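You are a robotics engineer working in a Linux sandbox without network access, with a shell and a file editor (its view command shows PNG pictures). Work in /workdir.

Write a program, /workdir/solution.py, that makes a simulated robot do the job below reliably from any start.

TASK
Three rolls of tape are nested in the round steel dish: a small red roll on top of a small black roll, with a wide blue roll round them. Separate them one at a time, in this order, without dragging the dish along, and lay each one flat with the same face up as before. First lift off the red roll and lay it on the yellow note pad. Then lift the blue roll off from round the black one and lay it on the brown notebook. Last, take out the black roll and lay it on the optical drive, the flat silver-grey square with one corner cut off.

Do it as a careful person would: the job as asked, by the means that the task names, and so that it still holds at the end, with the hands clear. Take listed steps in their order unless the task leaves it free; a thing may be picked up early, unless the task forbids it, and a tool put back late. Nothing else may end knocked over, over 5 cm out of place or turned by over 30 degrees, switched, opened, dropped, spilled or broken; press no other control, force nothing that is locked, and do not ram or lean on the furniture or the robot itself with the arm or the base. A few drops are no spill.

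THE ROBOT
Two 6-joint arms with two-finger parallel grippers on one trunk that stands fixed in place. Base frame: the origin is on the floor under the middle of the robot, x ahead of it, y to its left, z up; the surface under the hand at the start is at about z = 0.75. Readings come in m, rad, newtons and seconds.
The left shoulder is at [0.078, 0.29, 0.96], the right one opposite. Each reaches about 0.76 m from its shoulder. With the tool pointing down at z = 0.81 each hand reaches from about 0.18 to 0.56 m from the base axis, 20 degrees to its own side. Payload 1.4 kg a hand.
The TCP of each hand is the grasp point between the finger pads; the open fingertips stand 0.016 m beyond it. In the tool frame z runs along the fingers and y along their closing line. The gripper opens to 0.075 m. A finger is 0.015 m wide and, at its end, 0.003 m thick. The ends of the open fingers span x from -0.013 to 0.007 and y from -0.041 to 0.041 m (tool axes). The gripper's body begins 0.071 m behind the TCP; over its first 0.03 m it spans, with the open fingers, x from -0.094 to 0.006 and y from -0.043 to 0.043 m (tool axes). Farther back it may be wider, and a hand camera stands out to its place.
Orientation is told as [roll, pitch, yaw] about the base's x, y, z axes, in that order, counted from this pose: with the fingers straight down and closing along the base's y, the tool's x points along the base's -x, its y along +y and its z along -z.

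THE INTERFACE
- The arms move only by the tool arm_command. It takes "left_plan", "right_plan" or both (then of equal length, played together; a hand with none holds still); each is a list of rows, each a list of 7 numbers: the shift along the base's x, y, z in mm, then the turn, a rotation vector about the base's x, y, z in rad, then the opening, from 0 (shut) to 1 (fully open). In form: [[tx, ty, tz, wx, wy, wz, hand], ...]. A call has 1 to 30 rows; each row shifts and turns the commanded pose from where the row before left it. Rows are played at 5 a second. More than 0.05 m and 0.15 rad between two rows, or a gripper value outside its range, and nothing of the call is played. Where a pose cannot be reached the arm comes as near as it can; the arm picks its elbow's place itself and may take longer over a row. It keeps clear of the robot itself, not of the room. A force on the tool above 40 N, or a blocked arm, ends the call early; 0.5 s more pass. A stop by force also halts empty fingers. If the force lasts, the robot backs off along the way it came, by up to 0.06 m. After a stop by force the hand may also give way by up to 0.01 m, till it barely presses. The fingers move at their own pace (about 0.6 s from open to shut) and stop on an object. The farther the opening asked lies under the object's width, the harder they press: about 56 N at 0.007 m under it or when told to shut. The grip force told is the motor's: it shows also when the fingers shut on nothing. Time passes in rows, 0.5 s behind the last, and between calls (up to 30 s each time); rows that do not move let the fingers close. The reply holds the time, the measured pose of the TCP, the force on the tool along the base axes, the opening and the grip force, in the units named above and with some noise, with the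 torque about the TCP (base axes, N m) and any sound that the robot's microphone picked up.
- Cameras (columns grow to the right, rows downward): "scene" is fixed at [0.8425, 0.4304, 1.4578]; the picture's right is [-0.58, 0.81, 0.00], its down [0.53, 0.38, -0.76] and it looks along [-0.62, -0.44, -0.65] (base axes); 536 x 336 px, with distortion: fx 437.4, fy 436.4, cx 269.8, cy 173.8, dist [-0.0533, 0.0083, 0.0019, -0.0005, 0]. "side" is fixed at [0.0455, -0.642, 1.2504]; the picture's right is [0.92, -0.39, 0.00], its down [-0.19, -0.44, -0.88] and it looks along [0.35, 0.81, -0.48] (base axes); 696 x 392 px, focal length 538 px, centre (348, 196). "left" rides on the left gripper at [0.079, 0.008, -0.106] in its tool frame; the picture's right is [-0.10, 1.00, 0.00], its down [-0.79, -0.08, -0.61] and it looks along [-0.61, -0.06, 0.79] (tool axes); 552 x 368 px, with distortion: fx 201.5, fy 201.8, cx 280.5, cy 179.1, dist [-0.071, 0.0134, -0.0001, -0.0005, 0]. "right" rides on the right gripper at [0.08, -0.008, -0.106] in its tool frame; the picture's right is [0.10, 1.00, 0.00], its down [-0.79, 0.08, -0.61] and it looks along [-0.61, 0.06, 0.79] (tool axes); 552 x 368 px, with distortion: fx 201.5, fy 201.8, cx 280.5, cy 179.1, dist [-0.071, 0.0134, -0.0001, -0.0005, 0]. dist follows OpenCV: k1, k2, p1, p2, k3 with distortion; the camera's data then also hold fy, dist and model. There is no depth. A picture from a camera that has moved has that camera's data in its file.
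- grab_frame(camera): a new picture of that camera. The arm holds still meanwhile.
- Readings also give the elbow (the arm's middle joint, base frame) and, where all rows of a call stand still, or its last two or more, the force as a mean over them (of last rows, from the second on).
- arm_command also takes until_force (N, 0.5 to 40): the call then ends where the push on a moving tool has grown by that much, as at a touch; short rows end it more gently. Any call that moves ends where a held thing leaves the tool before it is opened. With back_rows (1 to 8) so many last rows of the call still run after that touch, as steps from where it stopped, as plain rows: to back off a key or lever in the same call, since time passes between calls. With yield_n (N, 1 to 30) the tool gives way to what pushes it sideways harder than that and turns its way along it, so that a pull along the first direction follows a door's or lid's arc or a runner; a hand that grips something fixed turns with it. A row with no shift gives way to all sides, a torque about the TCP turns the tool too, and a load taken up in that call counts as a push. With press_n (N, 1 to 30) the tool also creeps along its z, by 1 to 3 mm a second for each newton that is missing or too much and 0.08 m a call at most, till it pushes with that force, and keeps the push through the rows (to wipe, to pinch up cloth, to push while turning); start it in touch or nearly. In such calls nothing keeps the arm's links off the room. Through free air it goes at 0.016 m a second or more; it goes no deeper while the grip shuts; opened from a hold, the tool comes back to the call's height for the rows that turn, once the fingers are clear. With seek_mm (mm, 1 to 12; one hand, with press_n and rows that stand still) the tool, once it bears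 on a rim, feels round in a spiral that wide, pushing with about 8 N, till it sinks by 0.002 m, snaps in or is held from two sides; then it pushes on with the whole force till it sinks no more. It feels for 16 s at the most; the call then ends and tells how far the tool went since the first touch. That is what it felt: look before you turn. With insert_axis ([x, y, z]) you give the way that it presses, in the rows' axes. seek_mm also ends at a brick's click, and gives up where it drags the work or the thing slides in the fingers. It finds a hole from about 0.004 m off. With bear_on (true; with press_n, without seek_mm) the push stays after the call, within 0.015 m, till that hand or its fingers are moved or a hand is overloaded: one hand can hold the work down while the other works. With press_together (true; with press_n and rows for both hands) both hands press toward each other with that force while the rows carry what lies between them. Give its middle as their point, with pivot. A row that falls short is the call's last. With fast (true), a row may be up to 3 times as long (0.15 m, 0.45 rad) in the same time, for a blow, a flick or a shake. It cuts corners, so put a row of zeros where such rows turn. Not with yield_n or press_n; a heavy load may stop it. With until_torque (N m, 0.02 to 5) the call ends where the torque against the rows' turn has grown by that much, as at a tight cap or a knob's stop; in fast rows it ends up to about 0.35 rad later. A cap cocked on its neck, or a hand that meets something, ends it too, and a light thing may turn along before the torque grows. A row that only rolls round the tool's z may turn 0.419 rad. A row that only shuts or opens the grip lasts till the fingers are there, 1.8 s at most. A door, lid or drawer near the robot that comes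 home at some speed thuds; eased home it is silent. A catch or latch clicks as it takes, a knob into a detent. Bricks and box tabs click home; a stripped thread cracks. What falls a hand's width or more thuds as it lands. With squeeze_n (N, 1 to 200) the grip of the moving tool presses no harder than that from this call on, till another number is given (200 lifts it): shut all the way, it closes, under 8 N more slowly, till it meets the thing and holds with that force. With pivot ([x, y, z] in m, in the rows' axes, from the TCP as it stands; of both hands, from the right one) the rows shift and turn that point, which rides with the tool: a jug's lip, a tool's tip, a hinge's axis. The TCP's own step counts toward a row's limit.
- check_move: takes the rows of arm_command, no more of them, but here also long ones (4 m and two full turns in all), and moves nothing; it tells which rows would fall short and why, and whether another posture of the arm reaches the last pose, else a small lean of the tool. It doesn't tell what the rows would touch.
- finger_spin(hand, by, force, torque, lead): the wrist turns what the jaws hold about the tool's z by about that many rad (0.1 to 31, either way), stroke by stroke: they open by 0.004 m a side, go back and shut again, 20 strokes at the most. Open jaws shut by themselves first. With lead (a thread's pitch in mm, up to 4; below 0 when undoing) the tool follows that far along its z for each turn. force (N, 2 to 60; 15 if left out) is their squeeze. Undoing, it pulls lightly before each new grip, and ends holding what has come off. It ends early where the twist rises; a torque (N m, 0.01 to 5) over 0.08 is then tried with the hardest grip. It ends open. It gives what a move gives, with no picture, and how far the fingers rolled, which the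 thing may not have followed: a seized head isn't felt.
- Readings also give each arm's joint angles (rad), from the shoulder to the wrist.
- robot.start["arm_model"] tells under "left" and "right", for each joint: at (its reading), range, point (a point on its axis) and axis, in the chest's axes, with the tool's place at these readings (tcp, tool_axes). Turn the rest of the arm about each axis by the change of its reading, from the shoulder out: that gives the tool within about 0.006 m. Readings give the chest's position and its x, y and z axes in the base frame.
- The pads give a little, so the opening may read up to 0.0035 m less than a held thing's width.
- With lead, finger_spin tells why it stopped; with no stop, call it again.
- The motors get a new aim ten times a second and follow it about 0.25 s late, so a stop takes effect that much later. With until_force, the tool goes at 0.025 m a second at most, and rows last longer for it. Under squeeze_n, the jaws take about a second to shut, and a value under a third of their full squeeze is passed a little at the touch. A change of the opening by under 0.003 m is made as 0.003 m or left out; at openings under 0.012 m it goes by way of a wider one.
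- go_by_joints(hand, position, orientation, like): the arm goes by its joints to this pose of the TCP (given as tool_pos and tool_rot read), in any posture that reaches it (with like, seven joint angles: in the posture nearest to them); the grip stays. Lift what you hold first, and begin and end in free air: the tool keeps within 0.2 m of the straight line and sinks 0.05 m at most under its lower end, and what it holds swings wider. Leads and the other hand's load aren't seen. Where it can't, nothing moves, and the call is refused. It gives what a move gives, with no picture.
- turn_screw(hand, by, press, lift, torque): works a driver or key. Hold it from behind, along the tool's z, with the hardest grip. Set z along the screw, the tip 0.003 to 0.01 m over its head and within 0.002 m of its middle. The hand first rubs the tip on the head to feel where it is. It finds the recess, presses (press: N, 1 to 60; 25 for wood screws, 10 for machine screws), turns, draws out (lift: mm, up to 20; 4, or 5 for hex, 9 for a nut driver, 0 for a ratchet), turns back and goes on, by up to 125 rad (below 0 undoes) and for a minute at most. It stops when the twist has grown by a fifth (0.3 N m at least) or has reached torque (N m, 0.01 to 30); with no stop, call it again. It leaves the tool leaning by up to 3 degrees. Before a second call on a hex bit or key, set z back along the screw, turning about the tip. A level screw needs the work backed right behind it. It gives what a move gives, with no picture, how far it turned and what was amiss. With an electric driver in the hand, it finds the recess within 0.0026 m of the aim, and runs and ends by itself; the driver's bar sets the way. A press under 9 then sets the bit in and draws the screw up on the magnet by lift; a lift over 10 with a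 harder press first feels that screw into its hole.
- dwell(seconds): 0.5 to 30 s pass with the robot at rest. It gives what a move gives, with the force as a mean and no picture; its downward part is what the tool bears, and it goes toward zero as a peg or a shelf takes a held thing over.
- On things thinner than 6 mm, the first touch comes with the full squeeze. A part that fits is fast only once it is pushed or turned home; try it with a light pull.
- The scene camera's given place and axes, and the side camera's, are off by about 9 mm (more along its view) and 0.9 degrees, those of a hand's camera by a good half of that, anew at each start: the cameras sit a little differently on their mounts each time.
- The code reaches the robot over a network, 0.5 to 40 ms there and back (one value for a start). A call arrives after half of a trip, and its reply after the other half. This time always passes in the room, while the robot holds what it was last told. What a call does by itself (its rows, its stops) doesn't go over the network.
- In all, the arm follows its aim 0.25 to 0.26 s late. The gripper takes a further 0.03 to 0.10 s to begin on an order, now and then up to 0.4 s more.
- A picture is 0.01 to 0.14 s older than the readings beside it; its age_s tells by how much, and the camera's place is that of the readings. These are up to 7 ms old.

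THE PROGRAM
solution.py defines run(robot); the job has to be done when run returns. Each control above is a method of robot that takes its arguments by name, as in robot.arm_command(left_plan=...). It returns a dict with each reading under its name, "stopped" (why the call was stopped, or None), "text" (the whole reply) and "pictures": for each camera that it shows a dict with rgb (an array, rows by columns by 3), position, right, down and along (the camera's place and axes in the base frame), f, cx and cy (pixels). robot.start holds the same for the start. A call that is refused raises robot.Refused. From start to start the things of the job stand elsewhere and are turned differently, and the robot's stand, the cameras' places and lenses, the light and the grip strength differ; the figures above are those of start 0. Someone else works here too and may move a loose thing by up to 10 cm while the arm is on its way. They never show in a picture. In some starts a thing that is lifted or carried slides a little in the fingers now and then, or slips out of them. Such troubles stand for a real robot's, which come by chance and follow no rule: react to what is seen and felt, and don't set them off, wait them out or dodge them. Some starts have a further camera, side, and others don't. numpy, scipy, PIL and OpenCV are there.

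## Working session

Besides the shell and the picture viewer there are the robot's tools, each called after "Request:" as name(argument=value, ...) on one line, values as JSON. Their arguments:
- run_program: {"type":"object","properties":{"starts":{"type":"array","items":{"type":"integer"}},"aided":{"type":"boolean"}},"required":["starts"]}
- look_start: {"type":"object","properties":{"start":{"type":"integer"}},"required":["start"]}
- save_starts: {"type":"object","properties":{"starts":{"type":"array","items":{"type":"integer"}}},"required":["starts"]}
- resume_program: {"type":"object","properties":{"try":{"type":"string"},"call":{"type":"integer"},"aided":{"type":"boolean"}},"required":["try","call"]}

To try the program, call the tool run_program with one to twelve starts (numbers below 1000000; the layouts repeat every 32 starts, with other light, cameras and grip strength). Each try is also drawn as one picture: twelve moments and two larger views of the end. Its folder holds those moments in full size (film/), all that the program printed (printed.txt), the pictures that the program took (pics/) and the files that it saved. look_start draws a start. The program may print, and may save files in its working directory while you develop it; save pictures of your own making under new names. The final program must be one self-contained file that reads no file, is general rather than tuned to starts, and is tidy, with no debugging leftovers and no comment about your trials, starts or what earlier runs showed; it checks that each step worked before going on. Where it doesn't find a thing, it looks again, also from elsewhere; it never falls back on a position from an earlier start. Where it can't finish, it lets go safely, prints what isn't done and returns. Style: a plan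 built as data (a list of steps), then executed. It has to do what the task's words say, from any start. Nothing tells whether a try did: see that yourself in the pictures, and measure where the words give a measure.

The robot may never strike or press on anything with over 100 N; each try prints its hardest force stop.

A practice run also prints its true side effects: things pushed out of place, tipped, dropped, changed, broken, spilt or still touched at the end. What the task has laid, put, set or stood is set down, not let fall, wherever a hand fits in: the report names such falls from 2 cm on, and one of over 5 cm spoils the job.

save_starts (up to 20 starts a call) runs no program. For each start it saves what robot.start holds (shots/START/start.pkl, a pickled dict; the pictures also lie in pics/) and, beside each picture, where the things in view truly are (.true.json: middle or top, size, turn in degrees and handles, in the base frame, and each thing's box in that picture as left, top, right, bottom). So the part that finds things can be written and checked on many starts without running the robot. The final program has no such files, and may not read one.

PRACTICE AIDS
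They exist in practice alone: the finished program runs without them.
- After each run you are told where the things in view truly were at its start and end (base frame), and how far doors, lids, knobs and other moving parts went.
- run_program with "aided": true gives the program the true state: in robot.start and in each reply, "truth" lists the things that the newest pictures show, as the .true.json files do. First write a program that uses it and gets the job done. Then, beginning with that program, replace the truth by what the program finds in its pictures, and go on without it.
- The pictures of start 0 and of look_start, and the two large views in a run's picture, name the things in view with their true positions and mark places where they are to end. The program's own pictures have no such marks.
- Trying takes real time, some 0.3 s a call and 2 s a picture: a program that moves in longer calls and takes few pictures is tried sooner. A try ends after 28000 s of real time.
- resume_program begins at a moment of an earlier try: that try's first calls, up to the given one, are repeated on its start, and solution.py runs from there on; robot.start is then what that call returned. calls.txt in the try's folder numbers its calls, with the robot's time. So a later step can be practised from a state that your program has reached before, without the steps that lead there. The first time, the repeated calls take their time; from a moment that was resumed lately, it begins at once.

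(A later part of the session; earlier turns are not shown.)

Request:
run_program(starts=[4,5,6,7], aided=true)

```text
start 4: the program ran to its end; ended at 475 s after 325 calls; force stops 0; side effects: insulating tape was let fall 3 cm into its place; picture: runs/018_start4/film.png
truly, at the start (base frame, m): insulating tape middle [0.4, -0.12, 0.792], turned -90.0 degrees; sticky notes middle [0.458, -0.352, 0.755], turned -140.0 degrees; masking tape middle [0.4, -0.12, 0.776], turned -90.0 degrees; brown notebook middle [0.6, -0.098, 0.753], turned 38.0 degrees; insulating tape middle [0.4, -0.12, 0.773], turned -90.0 degrees; optical drive middle [0.393, 0.073, 0.756], turned -176.0 degrees; steel parts dish middle [0.4, -0.12, 0.771], turned -90.0 degrees; brown notebook cover middle [0.6, -0.098, 0.758], turned to -0.0 degrees (shut 0.0, open 180.0)
truly, at the end (base frame, m): insulating tape middle [0.459, -0.351, 0.769], turned -101.0 degrees; sticky notes middle [0.458, -0.352, 0.755], turned -140.0 degrees; masking tape middle [0.596, -0.097, 0.771], turned -82.0 degrees; brown notebook middle [0.6, -0.098, 0.753], turned 38.0 degrees; insulating tape middle [0.471, -0.042, 0.759], turned -83.0 degrees; optical drive middle [0.393, 0.073, 0.756], turned -176.0 degrees
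truly, parts that move: brown notebook cover turns from 0 (shut) to 180 (open) degrees: -0 at the start, -0 to -0 on the way, -0 at the end; green notebook cover turns from 0 (shut) to 180 (open) degrees: -0 at the start, -0 to -0 on the way, -0 at the end; laptop lid turns from 0 (shut) to 130 (open) degrees: -0 at the start, -0 to -0 on the way, -0 at the end; memory clip on the battery side slides from 0 (shut) to 4 (open) mm: 0 at the start, 0 to 0 on the way, 0 at the end; battery lock slider slides from 0 (shut) to 6 (open) mm: 0 at the start, 0 to 0 on the way, 0 at the end; memory clip on the disk side slides from 0 (shut) to 4 (open) mm: 0 at the start, 0 to 0 on the way, 0 at the end
Setback in 'lay the red roll on the yellow note pad': dev drop
Setback in 'lay the blue roll on the brown notebook': dev drop
Setback in 'lay the black roll on the optical drive': dev drop
Setback in 'lay the black roll on the optical drive': the black roll is nowhere to be seen

start 5: the program ran to its end; ended at 322 s after 239 calls; force stops 0; side effects: none; picture: runs/018_start5/film.png
truly, at the start (base frame, m): insulating tape middle [0.35, -0.131, 0.792], turned -90.0 degrees; sticky notes middle [0.47, -0.397, 0.755], turned 6.0 degrees; masking tape middle [0.35, -0.131, 0.776], turned -90.0 degrees; brown notebook middle [0.537, -0.112, 0.753], turned 160.0 degrees; insulating tape middle [0.35, -0.131, 0.773], turned -90.0 degrees; optical drive middle [0.538, 0.1, 0.756], turned 50.0 degrees; steel parts dish middle [0.35, -0.131, 0.771], turned -90.0 degrees; brown notebook cover middle [0.537, -0.112, 0.758], turned to -0.0 degrees (shut 0.0, open 180.0); green notebook cover middle [0.689, -0.336, 0.757], turned to -0.0 degrees (shut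 0.0, open 180.0); green notebook middle [0.689, -0.335, 0.753], turned -94.0 degrees
truly, at the end (base frame, m): insulating tape middle [0.471, -0.399, 0.769], turned -104.0 degrees; sticky notes middle [0.47, -0.397, 0.755], turned 6.0 degrees; masking tape middle [0.538, -0.12, 0.771], turned -141.0 degrees; brown notebook middle [0.537, -0.112, 0.753], turned 160.0 degrees; insulating tape middle [0.54, 0.102, 0.772], turned -113.0 degrees; optical drive middle [0.538, 0.1, 0.756], turned 50.0 degrees
truly, parts that move: brown notebook cover turns from 0 (shut) to 180 (open) degrees: -0 at the start, -0 to -0 on the way, -0 at the end; green notebook cover turns from 0 (shut) to 180 (open) degrees: -0 at the start, -0 to -0 on the way, -0 at the end
Setback in 'lay the red roll on the yellow note pad': dev drop
Setback in 'lay the blue roll on the brown notebook': dev drop
Setback in 'lay the black roll on the optical drive': dev drop

start 6: the program ran to its end; ended at 315 s after 247 calls; force stops 0; side effects: none; picture: runs/018_start6/film.png
truly, at the start (base frame, m): insulating tape middle [0.35, -0.116, 0.792], turned -90.0 degrees; sticky notes middle [0.448, -0.308, 0.755], turned 142.0 degrees; masking tape middle [0.35, -0.116, 0.776], turned -90.0 degrees; brown notebook middle [0.507, -0.096, 0.753], turned 172.0 degrees; insulating tape middle [0.35, -0.116, 0.773], turned -90.0 degrees; optical drive middle [0.314, 0.107, 0.756], turned -2.0 degrees; steel parts dish middle [0.35, -0.116, 0.771], turned -90.0 degrees; brown notebook cover middle [0.506, -0.096, 0.758], turned to -0.0 degrees (shut 0.0, open 180.0); green notebook cover middle [0.689, -0.286, 0.757], turned to -0.0 degrees (shut 0.0, open 180.0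); green notebook middle [0.689, -0.285, 0.753], turned -94.0 degrees; laptop battery middle [0.62, -0.6, 0.759], turned -85.0 degrees
truly, at the end (base frame, m): insulating tape middle [0.45, -0.307, 0.769], turned -104.0 degrees; sticky notes middle [0.448, -0.308, 0.755], turned 142.0 degrees; masking tape middle [0.505, -0.095, 0.771], turned -141.0 degrees; brown notebook middle [0.507, -0.096, 0.753], turned 172.0 degrees; insulating tape middle [0.316, 0.11, 0.772], turned -70.0 degrees; optical drive middle [0.314, 0.107, 0.756], turned -2.0 degrees
truly, parts that move: brown notebook cover turns from 0 (shut) to 180 (open) degrees: -0 at the start, -0 to -0 on the way, -0 at the end; green notebook cover turns from 0 (shut) to 180 (open) degrees: -0 at the start, -0 to -0 on the way, -0 at the end
Setback in 'lay the red roll on the yellow note pad': dev drop
Setback in 'lay the red roll on the yellow note pad': the red roll is not where it was
Setback in 'lay the blue roll on the brown notebook': dev drop
Setback in 'lay the black roll on the optical drive': dev drop

start 7: the program ran to its end; ended at 292 s after 214 calls; force stops 0; side effects: none; picture: runs/018_start7/film.png
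truly, at the start (base frame, m): insulating tape middle [0.4, -0.146, 0.792], turned -90.0 degrees; sticky notes middle [0.486, -0.329, 0.755], turned 133.0 degrees; masking tape middle [0.4, -0.146, 0.776], turned -90.0 degrees; brown notebook middle [0.544, -0.151, 0.753], turned -4.0 degrees; insulating tape middle [0.4, -0.146, 0.773], turned -90.0 degrees; optical drive middle [0.589, 0.062, 0.756], turned 100.0 degrees; steel parts dish middle [0.4, -0.146, 0.771], turned -90.0 degrees; brown notebook cover middle [0.544, -0.151, 0.758], turned to -0.0 degrees (shut 0.0, open 180.0)
truly, at the end (base frame, m): insulating tape middle [0.488, -0.331, 0.769], turned -112.0 degrees; sticky notes middle [0.486, -0.329, 0.755], turned 133.0 degrees; masking tape middle [0.543, -0.152, 0.771], turned -125.0 degrees; brown notebook middle [0.544, -0.151, 0.753], turned -4.0 degrees; insulating tape middle [0.592, 0.062, 0.772], turned -65.0 degrees; optical drive middle [0.589, 0.062, 0.756], turned 100.0 degrees
truly, parts that move: brown notebook cover turns from 0 (shut) to 180 (open) degrees: -0 at the start, -0 to -0 on the way, -0 at the end; green notebook cover turns from 0 (shut) to 180 (open) degrees: -0 at the start, -0 to -0 on the way, -0 at the end
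Setback in 'lay the red roll on the yellow note pad': dev drop
Setback in 'lay the blue roll on the brown notebook': dev drop
Setback in 'lay the black roll on the optical drive': dev drop
```

```bash
cd /workdir && ls runs | tail -20 && wc -l src/*.py && cat runs/018_start4/notes.txt | head -150
```

```text
013_start11
014_start11
015_start0
015_start12
015_start2
015_start8
016_start1
016_start13
016_start18
016_start2
016_start3
016_start8
017_start4
017_start5
017_start6
017_start7
018_start4
018_start5
018_start6
018_start7
   90 src/a_base.py
  115 src/c_view.py
  267 src/d_things.py
  271 src/e_hand.py
  137 src/f_world.py
  137 src/g_grips.py
  334 src/h_job.py
   64 src/z_dev.py
 1415 total
5 calib left 0.9101 [  1.92   4.65 -12.89  -4.08   4.89  -7.66]
10 calib right 0.9638 [-1.4   3.89  6.72 -1.47  5.69 -6.27]
11   see red roll [1.   0.7  0.83]
11   see blue roll [1.   0.65 0.68]
11   see yellow note pad [1.   0.8  0.94]
11   see brown notebook [1.   0.72 0.69]
11   see optical drive [1.   0.78 0.75]
13   see red roll [0.8  0.85 0.8 ]
13     at [0.411, -0.118, 0.802] tilt 0 err [10.6  1.6  0.5] r lift 1.4 skew [-1.99 -0.1 ] sd [3.  0.6 0.7] elbow 1.90
13   see blue roll [0.49 0.77 0.97]
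13     at [0.411, -0.118, 0.789] tilt 0 err [11.1  2.   0.5] r lift 1.9 skew [-2.   -0.18] sd [2.4 0.5 0.5] elbow 1.90
13   see steel dish [0.6  0.87 0.77]
13     at [0.411, -0.119, 0.792] tilt 0 err [10.7  0.8  0. ] r lift 2.0 skew [-2.    0.02] sd [2.5 0.5 0.6] elbow 1.90
13   see yellow note pad [1.   0.96 0.99]
13     at [0.455, -0.351, 0.76] tilt 0 err [-2.5  0.6  0. ] r lift -0.4 skew [-1.57 -0.01] sd [1.5 0.4 0.6] elbow 1.90
15   see red roll [1.   0.87 0.9 ]
15     at [0.398, -0.118, 0.802] tilt 0 err [-2.4  1.8  0.5] r lift -2.1 skew [-1.46 -1.16] sd [1.4 0.7 0.8] elbow 1.66
15   see blue roll [0.73 0.85 0.97]
15     at [0.399, -0.118, 0.789] tilt 0 err [-1.4  2.   0.5] r lift -1.1 skew [-1.61 -1.69] sd [0.8 0.4 0.4] elbow 1.66
15   see steel dish [0.96 0.82 0.66]
15     at [0.398, -0.119, 0.792] tilt 0 err [-1.6  0.9 -0. ] r lift -2.3 skew [-1.8  -1.73] sd [0.9 0.5 0.5] elbow 1.66
15   see brown notebook None
15   see optical drive None
15 on red roll [102.42 214.33  42.  ]
15 grip red roll right side 0 lean 15 swing 0 depth 0.012 cost 3.176
18   see red roll [1.   0.9  0.89]
18     at [0.397, -0.118, 0.802] tilt 0 err [-3.1  1.5  0.5] r lift -1.5 skew [-1.51 -1.72] sd [0.6 0.5 0.5] elbow 1.81
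22   see red roll [1.   0.9  0.87]
22     at [0.397, -0.118, 0.802] tilt 0 err [-2.6  1.9  0.5] r lift -1.6 skew [-1.5  -1.73] sd [0.5 0.4 0.4] elbow 1.84
22 miss [ 0.26  1.36 -0.13]
23 down [ 2.17 -1.05  0.79]
25   see red roll [0.99 0.89 0.83]
25     at [0.397, -0.118, 0.802] tilt 0 err [-3.3  1.8  0.5] r lift -1.0 skew [-1.52 -1.68] sd [0.4 0.3 0.3] elbow 1.86
25 down [ 0.29  1.63 -0.44]
27 shut 0.0607
28   see red roll [0.88 0.9  0.83]
28 held [-3.44  0.06  5.81] [14.85 -0.19] 0.0607
29 DEV DROP red roll 7
30 SETBACK dev drop
35   see red roll [1.   0.87 0.98]
35     loose 0 0 [(0.86, [-0.01, 0.0, 1.0]), (0.56, [-0.79, -0.18, 0.59])]
35     at [0.461, -0.207, 0.771] tilt 1 err [-0.4  0.3  2.7] r lift -1.0 skew [-1.52 -1.68] sd [1.5 0.6 0.6] elbow 1.53
35   see black roll [1.   0.84 0.93]
35     at [0.405, -0.117, 0.783] tilt 0 err [4.8 2.6 0.5] r lift -1.8 skew [-1.67 -1.76] sd [1.7 0.7 0.8] elbow 1.53
35   see blue roll [0.95 0.83 0.92]
35     at [0.404, -0.117, 0.789] tilt 0 err [4.4 2.9 0.5] r lift -1.0 skew [-1.91 -1.26] sd [0.9 0.3 0.3] elbow 1.53
35   see steel dish [0.74 0.96 0.72]
35     at [0.405, -0.118, 0.792] tilt 0 err [ 4.6  1.9 -0. ] r lift -1.7 skew [-2.18 -1.3 ] sd [1.3 0.4 0.5] elbow 1.53
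35   see yellow note pad [0.58 0.99 0.97]
35     at [0.449, -0.35, 0.76] tilt 0 err [-9.4  1.6 -0. ] r lift -2.4 skew [-1.91 -1.17] sd [1.4 0.3 0.5] elbow 1.53
35   see brown notebook None
35   see optical drive None
37   see red roll [1.   0.86 0.94]
37     loose 2 1 [(0.81, [0.0, 0.0, 1.0])]
37     at [0.466, -0.208, 0.77] tilt 0 err [ 5.1 -0.9  1. ] r lift -2.4 skew [-1.91 -1.17] sd [3.  0.9 1. ] elbow 1.39
37   see black roll [1.   0.8  0.82]
37     at [0.409, -0.118, 0.783] tilt 0 err [9.2 1.7 0.5] r lift -1.0 skew [-2.23 -0.48] sd [2.5 0.6 0.7] elbow 1.39
37   see blue roll [0.63 0.82 0.96]
37     at [0.41, -0.117, 0.789] tilt 0 err [10.   3.1  0.5] r lift -0.1 skew [-2.05 -0.94] sd [2.2 0.4 0.5] elbow 1.39
37   see steel dish [0.57 0.88 0.71]
37     at [0.41, -0.118, 0.792] tilt 0 err [10.2  1.8 -0. ] r lift -0.3 skew [-2.15 -0.86] sd [2.4 0.5 0.6] elbow 1.39
37   see yellow note pad [0.64 0.99 0.99]
37     at [0.455, -0.35, 0.76] tilt 0 err [-3.4  2.  -0. ] r lift -2.2 skew [-1.95 -0.82] sd [0.9 0.5 0.6] elbow 1.39
37   see brown notebook None
37 on red roll [ 93.75 107.3    9.54]
37 grip red roll right side 0 lean 15 swing -45 depth 0.012 cost 3.653
40   see red roll [1.   0.8  0.76]
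40     loose 1 1 [(0.61, [-0.01, 0.01, 1.0])]
40     at [0.462, -0.205, 0.767] tilt 1 err [ 1.3  2.1 -1.2] r lift -2.2 skew [-1.95 -0.82] sd [1.8 0.7 0.8] elbow 1.65
44   see red roll [1.   0.73 0.66]
44     loose 1 1 [(0.48, [-0.01, 0.01, 1.0])]
44     at [0.462, -0.206, 0.768] tilt 1 err [ 1.4  0.9 -0.7] r lift -2.2 skew [-1.95 -0.82] sd [1.8 0.7 0.8] elbow 1.70
44 miss [0.5  1.76 0.05]
46   see red roll [1.   0.72 0.66]
46     loose 1 1 [(0.48, [-0.01, 0.01, 1.0])]
46     at [0.463, -0.207, 0.767] tilt 1 err [ 1.6  0.1 -1.1] r lift -2.2 skew [-1.95 -0.82] sd [1.8 0.7 0.8] elbow 1.70
46 miss [ 0.69  0.79 -0.64]
47 down [-0.15 -1.39 -0.1 ]
49   see red roll [1.   0.67 0.58]
49     loose 1 1 [(0.39, [-0.01, 0.0, 1.0])]
49     at [0.463, -0.206, 0.767] tilt 1 err [ 1.7  1.2 -1.8] r lift -2.2 skew [-1.95 -0.82] sd [1.8 0.7 0.8] elbow 1.71
49 down [ 0.63 -0.01 -0.55]
51 shut 0.0605
52   see red roll [0.88 0.7  0.64]
52 held [-3.47  0.21  4.64] [14.97 -0.62] 0.0605
55   see red roll [0.88 0.73 0.86]
55 held [-3.45  0.09  4.16] [18.66 -0.42] 0.0605
55   see yellow note pad [1.   0.99 0.96]
55     at [0.455, -0.349, 0.76] tilt 0 err [-2.9  3.2 -0. ] r lift -1.0 skew [-1.59 -0.26] sd [1.2 0.5 0.5] elbow 1.43
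55   see brown notebook None
55 seat [ 0.  0. 19.] 0
57   see red roll [0.87 0.68 0.84]
57 held [-3.39  0.2   4.09] [18.5  -0.46] 0.0605
57   see yellow note pad [0.64 0.96 1.  ]
57     at [0.458, -0.352, 0.76] tilt 0 err [-0.2  0.4 -0. ] r lift -0.6 skew [-1.69 -0.45] sd [0.8 0.5 0.8] elbow 1.84
60   see red roll [0.88 0.75 0.91]
60 held [-3.31  0.19  4.06] [19.09 -0.55] 0.0605
60   see yellow note pad [0.62 0.96 0.99]
60     at [0.458, -0.35, 0.76] tilt 0 err [ 0.2  1.7 -0. ] r lift -0.2 skew [-1.75 -0.62] sd [0.7 0.4 0.7] elbow 1.86
63   see red roll [0.88 0.85 0.92]
63 held [-3.65  0.13  4.34] [18.81 -0.61] 0.0605
63   see yellow note pad [0.59 0.94 1.  ]
63     at [0.458, -0.35, 0.76] tilt 0 err [ 0.3  1.8 -0. ] r lift -0.1 skew [-1.77 -0.69] sd [0.6 0.3 0.6] elbow 1.88
65   see red roll [0.88 0.83 0.92]
65 held [-3.65  0.16  4.35] [18.77 -0.61] 0.0605
65   see yellow note pad [0.59 0.92 0.98]
65     at [0.458, -0.35, 0.76] tilt 0 err [ 0.1  1.9 -0. ] r lift 0.2 skew [-1.78 -0.73] sd [0.5 0.3 0.5] elbow 1.89
65 touch [-1.2   0.41 -0.02]
71   see red roll [1.   0.8  0.93]
71     at [0.457, -0.353, 0.779] tilt 0 err [ 0.3 -0.6  0.5] r lift -0.7 skew [-2.02 -0.35] sd [1.5 0.7 0.8] elbow 1.59
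71   see black roll [1.   0.6  0.62]
71     at [0.413, -0.12, 0.783] tilt 0 err [12.9 -0.3  0.5] r lift -1.1 skew [-1.71 -0.61] sd [2.  0.4 0.6] elbow 1.59
71   see blue roll [0.94 0.76 0.93]
71     at [0.414, -0.12, 0.789] tilt 0 err [13.6  0.1  0.5] r lift 0.3 skew [-2.04 -0.71] sd [1.6 0.3 0.3] elbow 1.59
71   see steel dish [0.71 0.81 0.66]
71     at [0.413, -0.122, 0.792] tilt 0 err [13.3 -2.  -0. ] r lift 0.4 skew [-2.16 -0.58] sd [2.  0.4 0.5] elbow 1.59
71   see yellow note pad [0.7  0.99 1.  ]
71     at [0.458, -0.353, 0.76] tilt 0 err [ 0.1 -1.3 -0. ] r lift -1.7 skew [-2.01 -0.62] sd [1.  0.5 0.6] elbow 1.59
71 on red roll [-0.16  1.07 19.  ]
74   see blue roll [0.28 0.88 0.95]
74     at [0.4, -0.113, 0.789] tilt 0 err [-0.3  7.2  0.5] r lift -2.1 skew [-2.12 -0.91] sd [2.8 1.1 1. ] elbow 0.91
74   see steel dish [0.38 0.99 0.82]
74     at [0.4, -0.113, 0.792] tilt 0 err [ 0.2  7.2 -0. ] r lift -2.3 skew [-2.23 -0.87] sd [3.1 1.1 0.9] elbow 0.91
74   see brown notebook [0.99 0.97 0.93]
74     at [0.6, -0.101, 0.758] tilt 0 err [-0.2 -3.1  1. ] r lift -2.0 skew [-1.81 -1.37] sd [1.1 0.6 0.4] elbow 0.91
74   see optical drive [0.48 0.79 0.98]
74     at [0.402, 0.081, 0.763] tilt 0 err [8.6 7.8 0.5] r lift -1.2 skew [-1.84 -0.82] sd [1.9 0.3 0.5] elbow 0.91
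76   see black roll [1.   0.87 0.97]
76     at [0.395, -0.119, 0.783] tilt 0 err [-5.   1.4  0.5] r lift -3.1 skew [-1.85 -0.7 ] sd [1.1 0.8 0.9] elbow 1.70
76   see blue roll [1.   0.82 0.93]
76     at [0.397, -0.118, 0.789] tilt 0 err [-3.3  1.9  0.5] r lift -1.6 skew [-1.78 -1.22] sd [0.4 0.5 0.4] elbow 1.70
76   see steel dish [0.9  0.8  0.77]
76     at [0.396, -0.118, 0.792] tilt 0 err [-3.8  1.9 -0. ] r lift -2.3 skew [-1.75 -1.34] sd [0.7 0.5 0.5] elbow 1.70
76   see brown notebook [0.68 0.95 0.94]
76     at [0.595, -0.107, 0.758] tilt 0 err [-5.4 -9.4  1. ] r lift -2.4 skew [-1.74 -1.5 ] sd [1.5 0.4 0.4] elbow 1.70
76   see optical drive [0.9  0.83 0.92]
76     at [0.398, 0.073, 0.763] tilt 0 err [ 5.2 -0.1  0.5] r lift -1.7 skew [-1.76 -1.06] sd [1.5 0.3 0.4] elbow 1.70
76 on blue roll [-168.48  104.3    31.  ]
76 grip blue roll right side 1 lean 25 swing 0 depth 0.015 cost 6.149
79   see blue roll [0.99 0.82 0.95]
79     at [0.395, -0.118, 0.789] tilt 0 err [-4.8  1.6  0.5] r lift 0.1 skew [-2.1  -1.51] sd [0.4 0.2 0.2] elbow 2.06
84   see blue roll [0.88 0.83 0.48]
84     at [0.396, -0.119, 0.789] tilt 0 err [-4.   0.6  0.5] r lift 0.0 skew [-2.11 -1.62] sd [0.3 0.2 0.2] elbow 2.09
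84 miss [ 0.07  2.2  -1.3 ]
89   see blue roll [0.89 0.83 0.58]
89     at [0.397, -0.12, 0.789] tilt 0 err [-3.3  0.4  0.5] r lift -0.2 skew [-2.14 -1.66] sd [0.3 0.2 0.2] elbow 2.09
89 miss [-2.24  0.7  -0.84]
90 down [-0.1  -0.93 -0.9 ]
93   see blue roll [0.76 0.8  0.47]
93     at [0.396, -0.119, 0.789] tilt 0 err [-3.   1.2  0.5] r lift -0.2 skew [-2.19 -1.67] sd [0.3 0.2 0.2] elbow 2.11
```

```bash
cd /workdir && cat src/a_base.py src/c_view.py src/d_things.py
```

```text
"""Take three nested tape rolls out of their dish and lay each one on its own support."""

from copy import deepcopy
from dataclasses import dataclass, replace
from functools import cached_property, lru_cache
from itertools import product

import cv2
import numpy as np
from scipy import ndimage
from scipy.spatial.transform import Rotation

TABLE = 0.75
UP = np.array([0.0, 0.0, 1.0])
FINGERS_DOWN = np.diag([-1.0, 1.0, -1.0])
FULL_OPENING = 0.075


class Setback(Exception):
    """Something did not go as planned; the job goes on from what the cameras show."""


# ---------------------------------------------------------------- geometry

def pose(position=(0, 0, 0), rotation=np.eye(3)):
    result = np.eye(4)
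    result[:3, :3], result[:3, 3] = rotation, position
    return result


def inverse(frame):
    return pose(-frame[:3, :3].T @ frame[:3, 3], frame[:3, :3].T)


def carry(frame, points):
    return np.asarray(points) @ frame[:3, :3].T + frame[:3, 3]


def carry_each(frames, points):
    return np.einsum("nij,pj->npi", frames[:, :3, :3], points) + frames[:, None, :3, 3]


def turn(vector):
    return cv2.Rodrigues(np.asarray(vector, float))[0]


def turn_vector(rotation):
    return Rotation.from_matrix(rotation).as_rotvec()


def turn_onto(a, b):
    """The smallest rotation that takes the direction a to the direction b."""
    axis = np.cross(a, b)
    size = np.linalg.norm(axis)
    return turn(axis / size * np.arctan2(size, a @ b)) if size > 1e-9 else np.eye(3)


def nudged(frame, step):
    """The frame shifted by step[:3] and turned about its own origin by step[3:]."""
    return pose(frame[:3, 3] + step[:3], turn(step[3:]) @ frame[:3, :3])


def shifted(frames, shift):
    return pose(shift) @ frames


def lying(centre, heading=0.0, normal=UP):
    return pose(centre, turn_onto(UP, normal) @ turn(UP * heading))


def difference(frame, origin):
    return np.r_[frame[:3, 3] - origin[:3, 3], turn_vector(frame[:3, :3] @ origin[:3, :3].T)]


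def apart(frame, other):
    return np.linalg.norm(frame[:2, 3] - other[:2, 3])


def unit(vectors):
    return vectors / (np.linalg.norm(vectors, axis=-1, keepdims=True) + 1e-12)


def round_directions(count):
    angles = np.arange(count) * 2 * np.pi / count
    return np.c_[np.cos(angles), np.sin(angles), np.zeros(count)]


def spread_of(sideways, upward, tilt_degrees, heading_degrees):
    """The covariance of a pose with these standard deviations."""
    return np.diag(np.r_[sideways, sideways, upward, np.radians([tilt_degrees, tilt_degrees, heading_degrees])] ** 2)


# ---------------------------------------------------------------- pictures

class View:
    """A picture, the pose of its camera, and which pixels show what lies on the table."""

    def __init__(self, picture):
        self.rgb = cv2.GaussianBlur(np.asarray(picture["rgb"], np.float32), (0, 0), 0.6)
        u, _, v = np.linalg.svd(np.c_[picture["right"], picture["down"], picture["along"]])
        self.pose = pose(picture["position"], u @ v)
        self.focal = np.array([picture["f"], picture.get("fy", picture["f"])])
        self.centre = np.array([picture["cx"], picture["cy"]])
        self.distortion = np.r_[picture.get("dist", []), np.zeros(5)][:5]
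        self.free = np.zeros(self.rgb.shape[:2], np.float32)
        self.free[2:-2, 2:-2] = 1

    def project(self, points):
        local = (np.asarray(points) - self.pose[:3, 3]) @ self.pose[:3, :3]
        depth = np.maximum(local[..., 2], 0.45 * np.hypot(local[..., 0], local[..., 1]) + 1e-6)
        x, y = local[..., 0] / depth, local[..., 1] / depth
        k1, k2, p1, p2, k3 = self.distortion
        r = x * x + y * y
        gain = 1 + r * (k1 + r * (k2 + r * k3))
        bent = [x * gain + 2 * p1 * x * y + p2 * (r + 2 * x * x), y * gain + 2 * p2 * x * y + p1 * (r + 2 * y * y)]
        return np.stack(bent, -1) * self.focal + self.centre

    def cover(self, points):
        """Mark the convex body with these corners as being in the way."""
        hull = cv2.convexHull(np.round(self.project(points)).astype(np.int32))
        cv2.fillConvexPoly(self.free, hull, 0)
        cv2.polylines(self.free, [hull], True, 0, 6)


def sample(image, pixels):
    grid = np.asarray(pixels, np.float32)
    values = cv2.remap(image, grid if grid.ndim == 3 else grid[None], None, cv2.INTER_LINEAR)
    return values if grid.ndim == 3 else values[0]


@dataclass
class Outline:
    """Points on the edges of a thing; each colour mix falls where its edge is crossed outward."""
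    points: np.ndarray
    along: np.ndarray
    outward: np.ndarray
    mix: np.ndarray

    @staticmethod
    def join(parts):
        columns = zip(*[np.broadcast_arrays(*part) for part in parts])
        return Outline(*[np.vstack(column).astype(float) for column in columns])


@dataclass
class Match:
    """A fitted pose, the share of its outline in view, and the share of that with an edge under it."""
    pose: np.ndarray
    covariance: np.ndarray
    seen: float
    agreement: float
    colours: float = 0.0

    @property
    def worth(self):
        return self.agreement * max(self.colours, 0.3) * np.sqrt(self.seen)


def find_edges(view, outline, frame, reach):
    """Search across each outline point for its edge: pixels, normals, weights, and which are in view."""
    pixels = view.project(carry(frame, outline.points))
    along = unit(view.project(carry(frame, outline.points + 1e-4 * outline.along)) - pixels)
    outward = view.project(carry(frame, outline.points + 1e-4 * outline.outward)) - pixels
    normals = along[:, ::-1] * [1, -1]
    normals *= np.sign((normals * outward).sum(1))[:, None]
    steps = np.arange(-reach - 1.5, reach + 1.51, 0.5)
    track = pixels[:, None] + normals[:, None] * steps[:, None]
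    profile = np.einsum("nsc,nc->ns", sample(view.rgb, track), outline.mix)
    fall = -2 * ndimage.gaussian_filter1d(profile, 1.0, axis=1, order=1, mode="nearest")
    left, middle, right = fall[:, 2:-4], fall[:, 3:-3], fall[:, 4:-2]
    peaks = (middle >= left) & (middle > right) & (middle > 0) & (sample(view.free, track)[:, 3:-3] > 0.99)
    worth = np.sqrt(np.abs(middle)) * np.exp(-0.5 * (steps[3:-3] / reach) ** 2) * peaks
    best = (np.arange(len(pixels)), worth.argmax(1))
    bend = np.minimum(left[best] - 2 * middle[best] + right[best], -1e-6)
    offsets = steps[3:-3][best[1]] + 0.25 * np.clip((left[best] - right[best]) / bend, -2, 2)
    in_view = sample(view.free, pixels) > 0.99
    weights = np.clip((middle[best] - 2.0) / 5.0, 0, 1) * peaks[best] * in_view
    return pixels + normals * offsets[:, None], normals, weights, in_view


def fit_outline(sights, guess, prior, covariance, reaches, clues):
    """Move a thing's pose until its outline lies on the edges in the pictures.

    sights holds pairs of a view and an outline. covariance tells how far the pose may lie from prior
    (three shifts, three turns), and clues how many independent measurements the outline is worth.
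    """
    frame, firmness = guess, np.linalg.inv(covariance)
    for reach in reaches:
        found = [(view, outline.points) + find_edges(view, outline, frame, reach) for view, outline in sights]
        weights, in_view = (np.concatenate([entry[i] for entry in found]) for i in (4, 5))

        def gaps(trial):
            return np.concatenate([((view.project(carry(trial, points)) - edges) * normals).sum(1)
                                   for view, points, edges, normals, _, _ in found])

        gap = gaps(frame)
        slope = np.array([(gaps(nudged(frame, 1e-5 * axis)) - gap) / 1e-5 for axis in np.eye(6)]).T
        offset, step = difference(frame, prior), np.zeros(6)
        for tolerance in reach * np.array([1.0, 0.5, 0.3, 0.25, 0.25]):
            trust = weights / (1 + ((gap + slope @ step) / tolerance) ** 2) ** 2 * clues / len(gap) / (0.3 * reach) ** 2
            covariance = np.linalg.inv((slope.T * trust) @ slope + firmness)
            step = -covariance @ ((slope.T * trust) @ gap + firmness @ offset)
        frame = nudged(frame, step)
    agreeing = weights * np.exp(-0.5 * (gaps(frame) / 0.7) ** 2)
    return Match(frame, covariance, in_view.mean(), agreeing.sum() / max(in_view.sum(), 1))


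# ---------------------------------------------------------------- the things and how they look

def ramp(values, low, high):
    return np.clip((values - low) / (high - low), 0, 1)


@dataclass(frozen=True)
class Colour:
    """A soft box in hue (degrees), saturation and brightness; each bound is a (no, yes) pair."""
    hue: float
    hue_spread: tuple
    saturation: tuple
    brightness: tuple

    def votes(self, rgb):
        """From +1 for a pixel of this colour to -1 for any other."""
        hue, saturation, brightness = np.moveaxis(cv2.cvtColor(rgb / 255, cv2.COLOR_RGB2HSV), -1, 0)
        away = np.abs((hue - self.hue + 180) % 360 - 180)
        share = ramp(away, *self.hue_spread) * ramp(saturation, *self.saturation) * ramp(brightness, *self.brightness)
        return np.float32(2 * share - 1)


ANY_HUE = (400, 200)
RED_TAPE = Colour(0, (24, 14), (0.2, 0.38), (0.1, 0.2))
BLUE_TAPE = Colour(223, (18, 10), (0.22, 0.38), (0.28, 0.42))
BLACK_TAPE = Colour(0, ANY_HUE, (0.6, 0.4), (0.55, 0.35))
CARDBOARD = Colour(38, (35, 22), (0.08, 0.18), (0.08, 0.18))
STEEL = Colour(0, ANY_HUE, (0.27, 0.17), (0.06, 0.14))
YELLOW = Colour(60, (17, 11), (0.18, 0.28), (0.2, 0.35))
BROWN = Colour(39, (15, 9), (0.22, 0.36), (0.18, 0.32))
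SKY_BLUE = Colour(200, (17, 10), (0.22, 0.4), (0.25, 0.4))
SILVER = Colour(0, ANY_HUE, (0.24, 0.15), (0.3, 0.44))


@dataclass(frozen=True)
class RoundThing:
    """A round thing; its frame lies in the middle of its upper face, z along its axis.

    Seen from above it shows bands (colour, inner and outer radius in mm, weight; a negative weight
    where the colour must not be) and rims (radius in mm, the colour mix that falls there).
    """
    name: str
    radius: float
    height: float
    bands: tuple
    rims: tuple

    headings = (0.0,)

    def patches(self, x, y):
        r = 1000 * np.hypot(x, y)
        return [(colour, (r > inner) & (r < outer), weight) for colour, inner, outer, weight in self.bands]

    @cached_property
    def outline(self):
        out = round_directions(72)
        return Outline.join([(out * radius / 1000, np.cross(UP, out), out, mix) for radius, mix in self.rims])

    @cached_property
    def corners(self):
        rim = self.radius * round_directions(24)
        return np.vstack([rim, rim - self.height * UP])


@dataclass(frozen=True)
class Roll(RoundThing):
    hole: float

    clues = 40

    def distance(self, points):
        r, z = np.hypot(points[..., 0], points[..., 1]), points[..., 2]
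        return np.max([self.hole - r, r - self.radius, z, -self.height - z], 0)


@dataclass(frozen=True)
class Dish(RoundThing):
    depth: float
    floor_radius: float

    clues = 5

    def distance(self, points):
        r, z = np.hypot(points[..., 0], points[..., 1]), points[..., 2]
        wall = 0.92 * (self.floor_radius - r) + 0.39 * (z + self.depth)
        return np.max([r - self.radius, z, np.minimum(z + self.depth, wall)], 0)


@dataclass(frozen=True)
class Support:
    """A flat thing that takes a roll; its frame lies in the middle of its top.

    Each face has a colour, the colour mix that falls at its edge, corners in mm, and the weights
    for its colour within and round it.
    """
    name: str
    height: float
    faces: tuple
    headings: tuple

    clues = 16

    @cached_property
    def radius(self):
        return np.linalg.norm(self.outline.points, axis=1).max()

    @property
    def leeway(self):
        """How far from the middle a roll may lie."""
        return 0.3 * self.radius

    def patches(self, x, y):
        parts = []
        for colour, _, corners, (within, around) in self.faces:
            depth = np.reshape([cv2.pointPolygonTest(np.float32(corners), spot, True)
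                                for spot in zip(1000 * x.ravel(), 1000 * y.ravel())], x.shape)
            parts += [(colour, depth > 1, within), (colour, (depth < -3) & (depth > -16), around)]
        return parts

    @cached_property
    def outline(self):
        parts = []
        for _, mix, corners, _ in self.faces:
            corners = np.c_[corners, np.zeros(len(corners))] / 1000
            for a, b in zip(corners, np.roll(corners, -1, 0)):
                count = int(np.linalg.norm(b - a) / 0.004)
                points = a + (np.arange(count)[:, None] + 0.5) / count * (b - a)
                parts.append((points, unit(b - a), np.cross(unit(b - a), UP), mix))
        return Outline.join(parts)

    def distance(self, points):
        low, high = self.outline.points.min(0), self.outline.points.max(0)
        return np.maximum(np.maximum(low - points, points - high)[..., :2].max(-1), points[..., 2])


def box(left, bottom, right, top):
    return (left, bottom), (right, bottom), (right, top), (left, top)


INTO_CORE = (-0.5, -0.5, 0)
RED = Roll("red roll", 0.031, 0.019,
           ((RED_TAPE, 21, 31, 0.55), (RED_TAPE, 3, 15, -0.25), (RED_TAPE, 34, 43, -0.2)),
           ((17, INTO_CORE), (20.2, (0, 1, 0)), (31, (1, -0.6, 0))), hole=0.017)
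BLUE = Roll("blue roll", 0.056, 0.025,
            ((BLUE_TAPE, 42, 56, 0.55), (BLUE_TAPE, 24, 36, -0.25), (BLUE_TAPE, 59, 68, -0.2)),
            ((38, INTO_CORE), (41, (0.7, 0, -0.5)), (56, (-0.6, 0, 1))), hole=0.038)
BLACK = Roll("black roll", 0.031, 0.019,
             ((CARDBOARD, 17, 20.2, 0.45), (CARDBOARD, 21.2, 31, -0.25), (BLACK_TAPE, 21.2, 31, 0.3)),
             ((17, INTO_CORE), (20.2, (0.6, 0.4, 0))), hole=0.017)
DISH = Dish("steel dish", 0.075, 0.042, ((STEEL, 72, 76, 0.6), (STEEL, 79, 88, -0.4)),
            ((74.5, (0.9, 0.4, -0.4)),), depth=0.028, floor_radius=0.057)
PAD = Support("yellow note pad", 0.010,
              ((YELLOW, (0.5, 0.5, -0.2), box(-38, -38, 38, 38), (0.6, -0.4)),), tuple(range(0, 90, 10)))
NOTEBOOK = Support("brown notebook", 0.008,
                   ((BROWN, (0.9, 0.4, -0.9), box(-50, -56, 50, 75), (0.35, -0.1)),
                    (SKY_BLUE, (-0.5, 0.2, 0.8), box(-50, -75, 50, -56), (0.4, -0.15))), tuple(range(0, 360, 10)))
DRIVE = Support("optical drive", 0.013,
                ((SILVER, (0, 0.2, 0.8), ((-64, -62), (64, -62), (64, 65), (-38.5, 65), (-38.5, 50), (-64, 29)),
                  (0.6, -0.4)),), tuple(range(0, 360, 10)))

DISH_FLOOR = TABLE + DISH.height - DISH.depth
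FIRST_LEVELS = {RED: DISH_FLOOR + BLACK.height + RED.height, BLUE: DISH_FLOOR + BLUE.height,
                BLACK: DISH_FLOOR + BLACK.height,
                **{thing: TABLE + thing.height for thing in (DISH, PAD, NOTEBOOK, DRIVE)}}
WORK_AREA = np.array([[0.2, -0.7], [0.82, 0.7]])


# ---------------------------------------------------------------- finding things

def cell_for(thing):
    return 0.0015 if thing.radius < 0.04 else 0.003


@lru_cache(maxsize=None)
def stencils(thing):
    """The grid of points round a thing's middle and, for each heading, how much each colour counts there."""
    half = int((thing.radius + 0.018) / cell_for(thing))
    x, y = np.meshgrid(*[np.arange(-half, half + 1) * cell_for(thing)] * 2)
    weights = {}
    for colour, area, weight in thing.patches(x, y):
        weights[colour] = weights.get(colour, 0) + np.float32(weight * area / area.sum())
    turns = [cv2.getRotationMatrix2D((half, half), -heading, 1) for heading in thing.headings]
    return np.stack([x, y, 0 * x], -1), [
        {colour: cv2.warpAffine(stencil, matrix, stencil.shape) for colour, stencil in weights.items()}
        for matrix in turns]


def colour_votes(view, points, colours):
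    """For a grid of points: how free the view of each is, and each colour's votes there."""
    pixels = view.project(points)
    rgb, free = sample(view.rgb, pixels), sample(view.free, pixels)
    return free, {colour: colour.votes(rgb) * free for colour in colours}


def flat_guesses(view, thing, level, area):
    """The flat poses at this level, within the area, whose colours are most like the thing's."""
    margin, turned = thing.radius + 0.018, stencils(thing)[1]
    x, y = np.meshgrid(*[np.arange(low - margin, high + margin, cell_for(thing)) for low, high in area.T])
    votes = colour_votes(view, np.stack([x, y, np.full_like(x, level)], -1), turned[0])[1]
    scores = np.array([sum(cv2.filter2D(votes[colour], -1, stencil, borderType=cv2.BORDER_CONSTANT)
                           for colour, stencil in weights.items()) for weights in turned])
    scores[:, (x < area[0, 0]) | (x > area[1, 0]) | (y < area[0, 1]) | (y > area[1, 1])] = -1
    headings = np.array(thing.headings)
    for _ in range(5):
        index, row, column = np.unravel_index(scores.argmax(), scores.shape)
        if scores[index, row, column] < 0.1:
            return
        yield lying([x[row, column], y[row, column], level], np.radians(headings[index]))
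        alike = np.abs((headings - headings[index] + 180) % 360 - 180) < 35
        scores[alike[:, None, None] & (np.hypot(x - x[row, column], y - y[row, column]) < 0.3 * thing.radius)] = -1


def tilted_guesses(view, roll, area):
    """The poses of any tilt and height, within the area, whose colours are most like the roll's."""
    axes = [np.linspace(low, high, 80) for low, high in area.T] + [TABLE + np.array([0.02, 0.035, 0.05, 0.065])]
    centres = np.stack(np.meshgrid(*axes), -1).reshape(-1, 3)
    pixels = view.project(centres)
    slopes = np.float32(np.stack([(view.project(centres + 1e-3 * axis) - pixels) / 1e-3 for axis in np.eye(3)], 1))
    votes = {colour: colour.votes(view.rgb) * view.free for colour, *_ in roll.bands}
    normals = np.vstack([np.sin(tilt) * round_directions(1 + int(17 * np.sin(tilt))) + np.cos(tilt) * UP
                         for tilt in np.radians([0, 20, 40, 60, 80])])
    scores = np.zeros((len(normals), len(centres)))
    for score, normal in zip(scores, normals):
        for colour, inner, outer, weight in roll.bands:
            ring = np.float32(round_directions(16) @ turn_onto(UP, normal).T * (inner + outer) / 2000)
            score += weight * sample(votes[colour], np.float32(pixels)[:, None] + ring @ slopes).mean(1)
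        score[(view.pose[:3, 3] - centres) @ normal < 0] = -1
    for _ in range(24):
        index, place = np.unravel_index(scores.argmax(), scores.shape)
        yield lying(centres[place], 0, normals[index])
        near = np.linalg.norm(pixels - pixels[place], axis=1) < roll.radius * np.abs(slopes[place]).max() / 2
        scores[np.outer(normals @ normals[index] > 0.9, near)] = -1


def match_from(view, thing, guess, covariance, prior=None):
    """Fit the thing's outline from a guess, then judge from -1 to 1 how well the colours agree."""
    pixels_per_metre = view.focal[0] / np.linalg.norm(guess[:3, 3] - view.pose[:3, 3])
    reaches = np.geomspace(np.clip(0.007 * pixels_per_metre, 3, 14), 1.5, 6)
    match = fit_outline([(view, thing.outline)], guess, guess if prior is None else prior, covariance, reaches, thing.clues)
    points, (weights, *_) = stencils(thing)
    free, votes = colour_votes(view, carry(match.pose, points), weights)
    match.colours = (sum((votes[colour] * stencil).sum() for colour, stencil in weights.items())
                     / max(sum((free * np.abs(stencil)).sum() for stencil in weights.values()), 0.1))
    return match


def convincing(matches, seen=0.5, agreement=0.5, colours=0.3):
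    return [match for match in matches if match.seen > seen and match.agreement > agreement and match.colours > colours]


def best_of(matches):
    return max(matches, key=lambda match: match.worth, default=None)


def around(place, distance=0.14):
    return np.array([place[:2] - distance, place[:2] + distance])


def distinct(matches):
    """The matches of a roll, the best first, without those that repeat a better one."""
    kept = []
    for match in sorted(matches, key=lambda match: -match.worth):
        if all(apart(match.pose, other.pose) > 0.01 or match.pose[:3, 2] @ other.pose[:3, 2] < 0.99 for other in kept):
            kept.append(match)
    return kept
```

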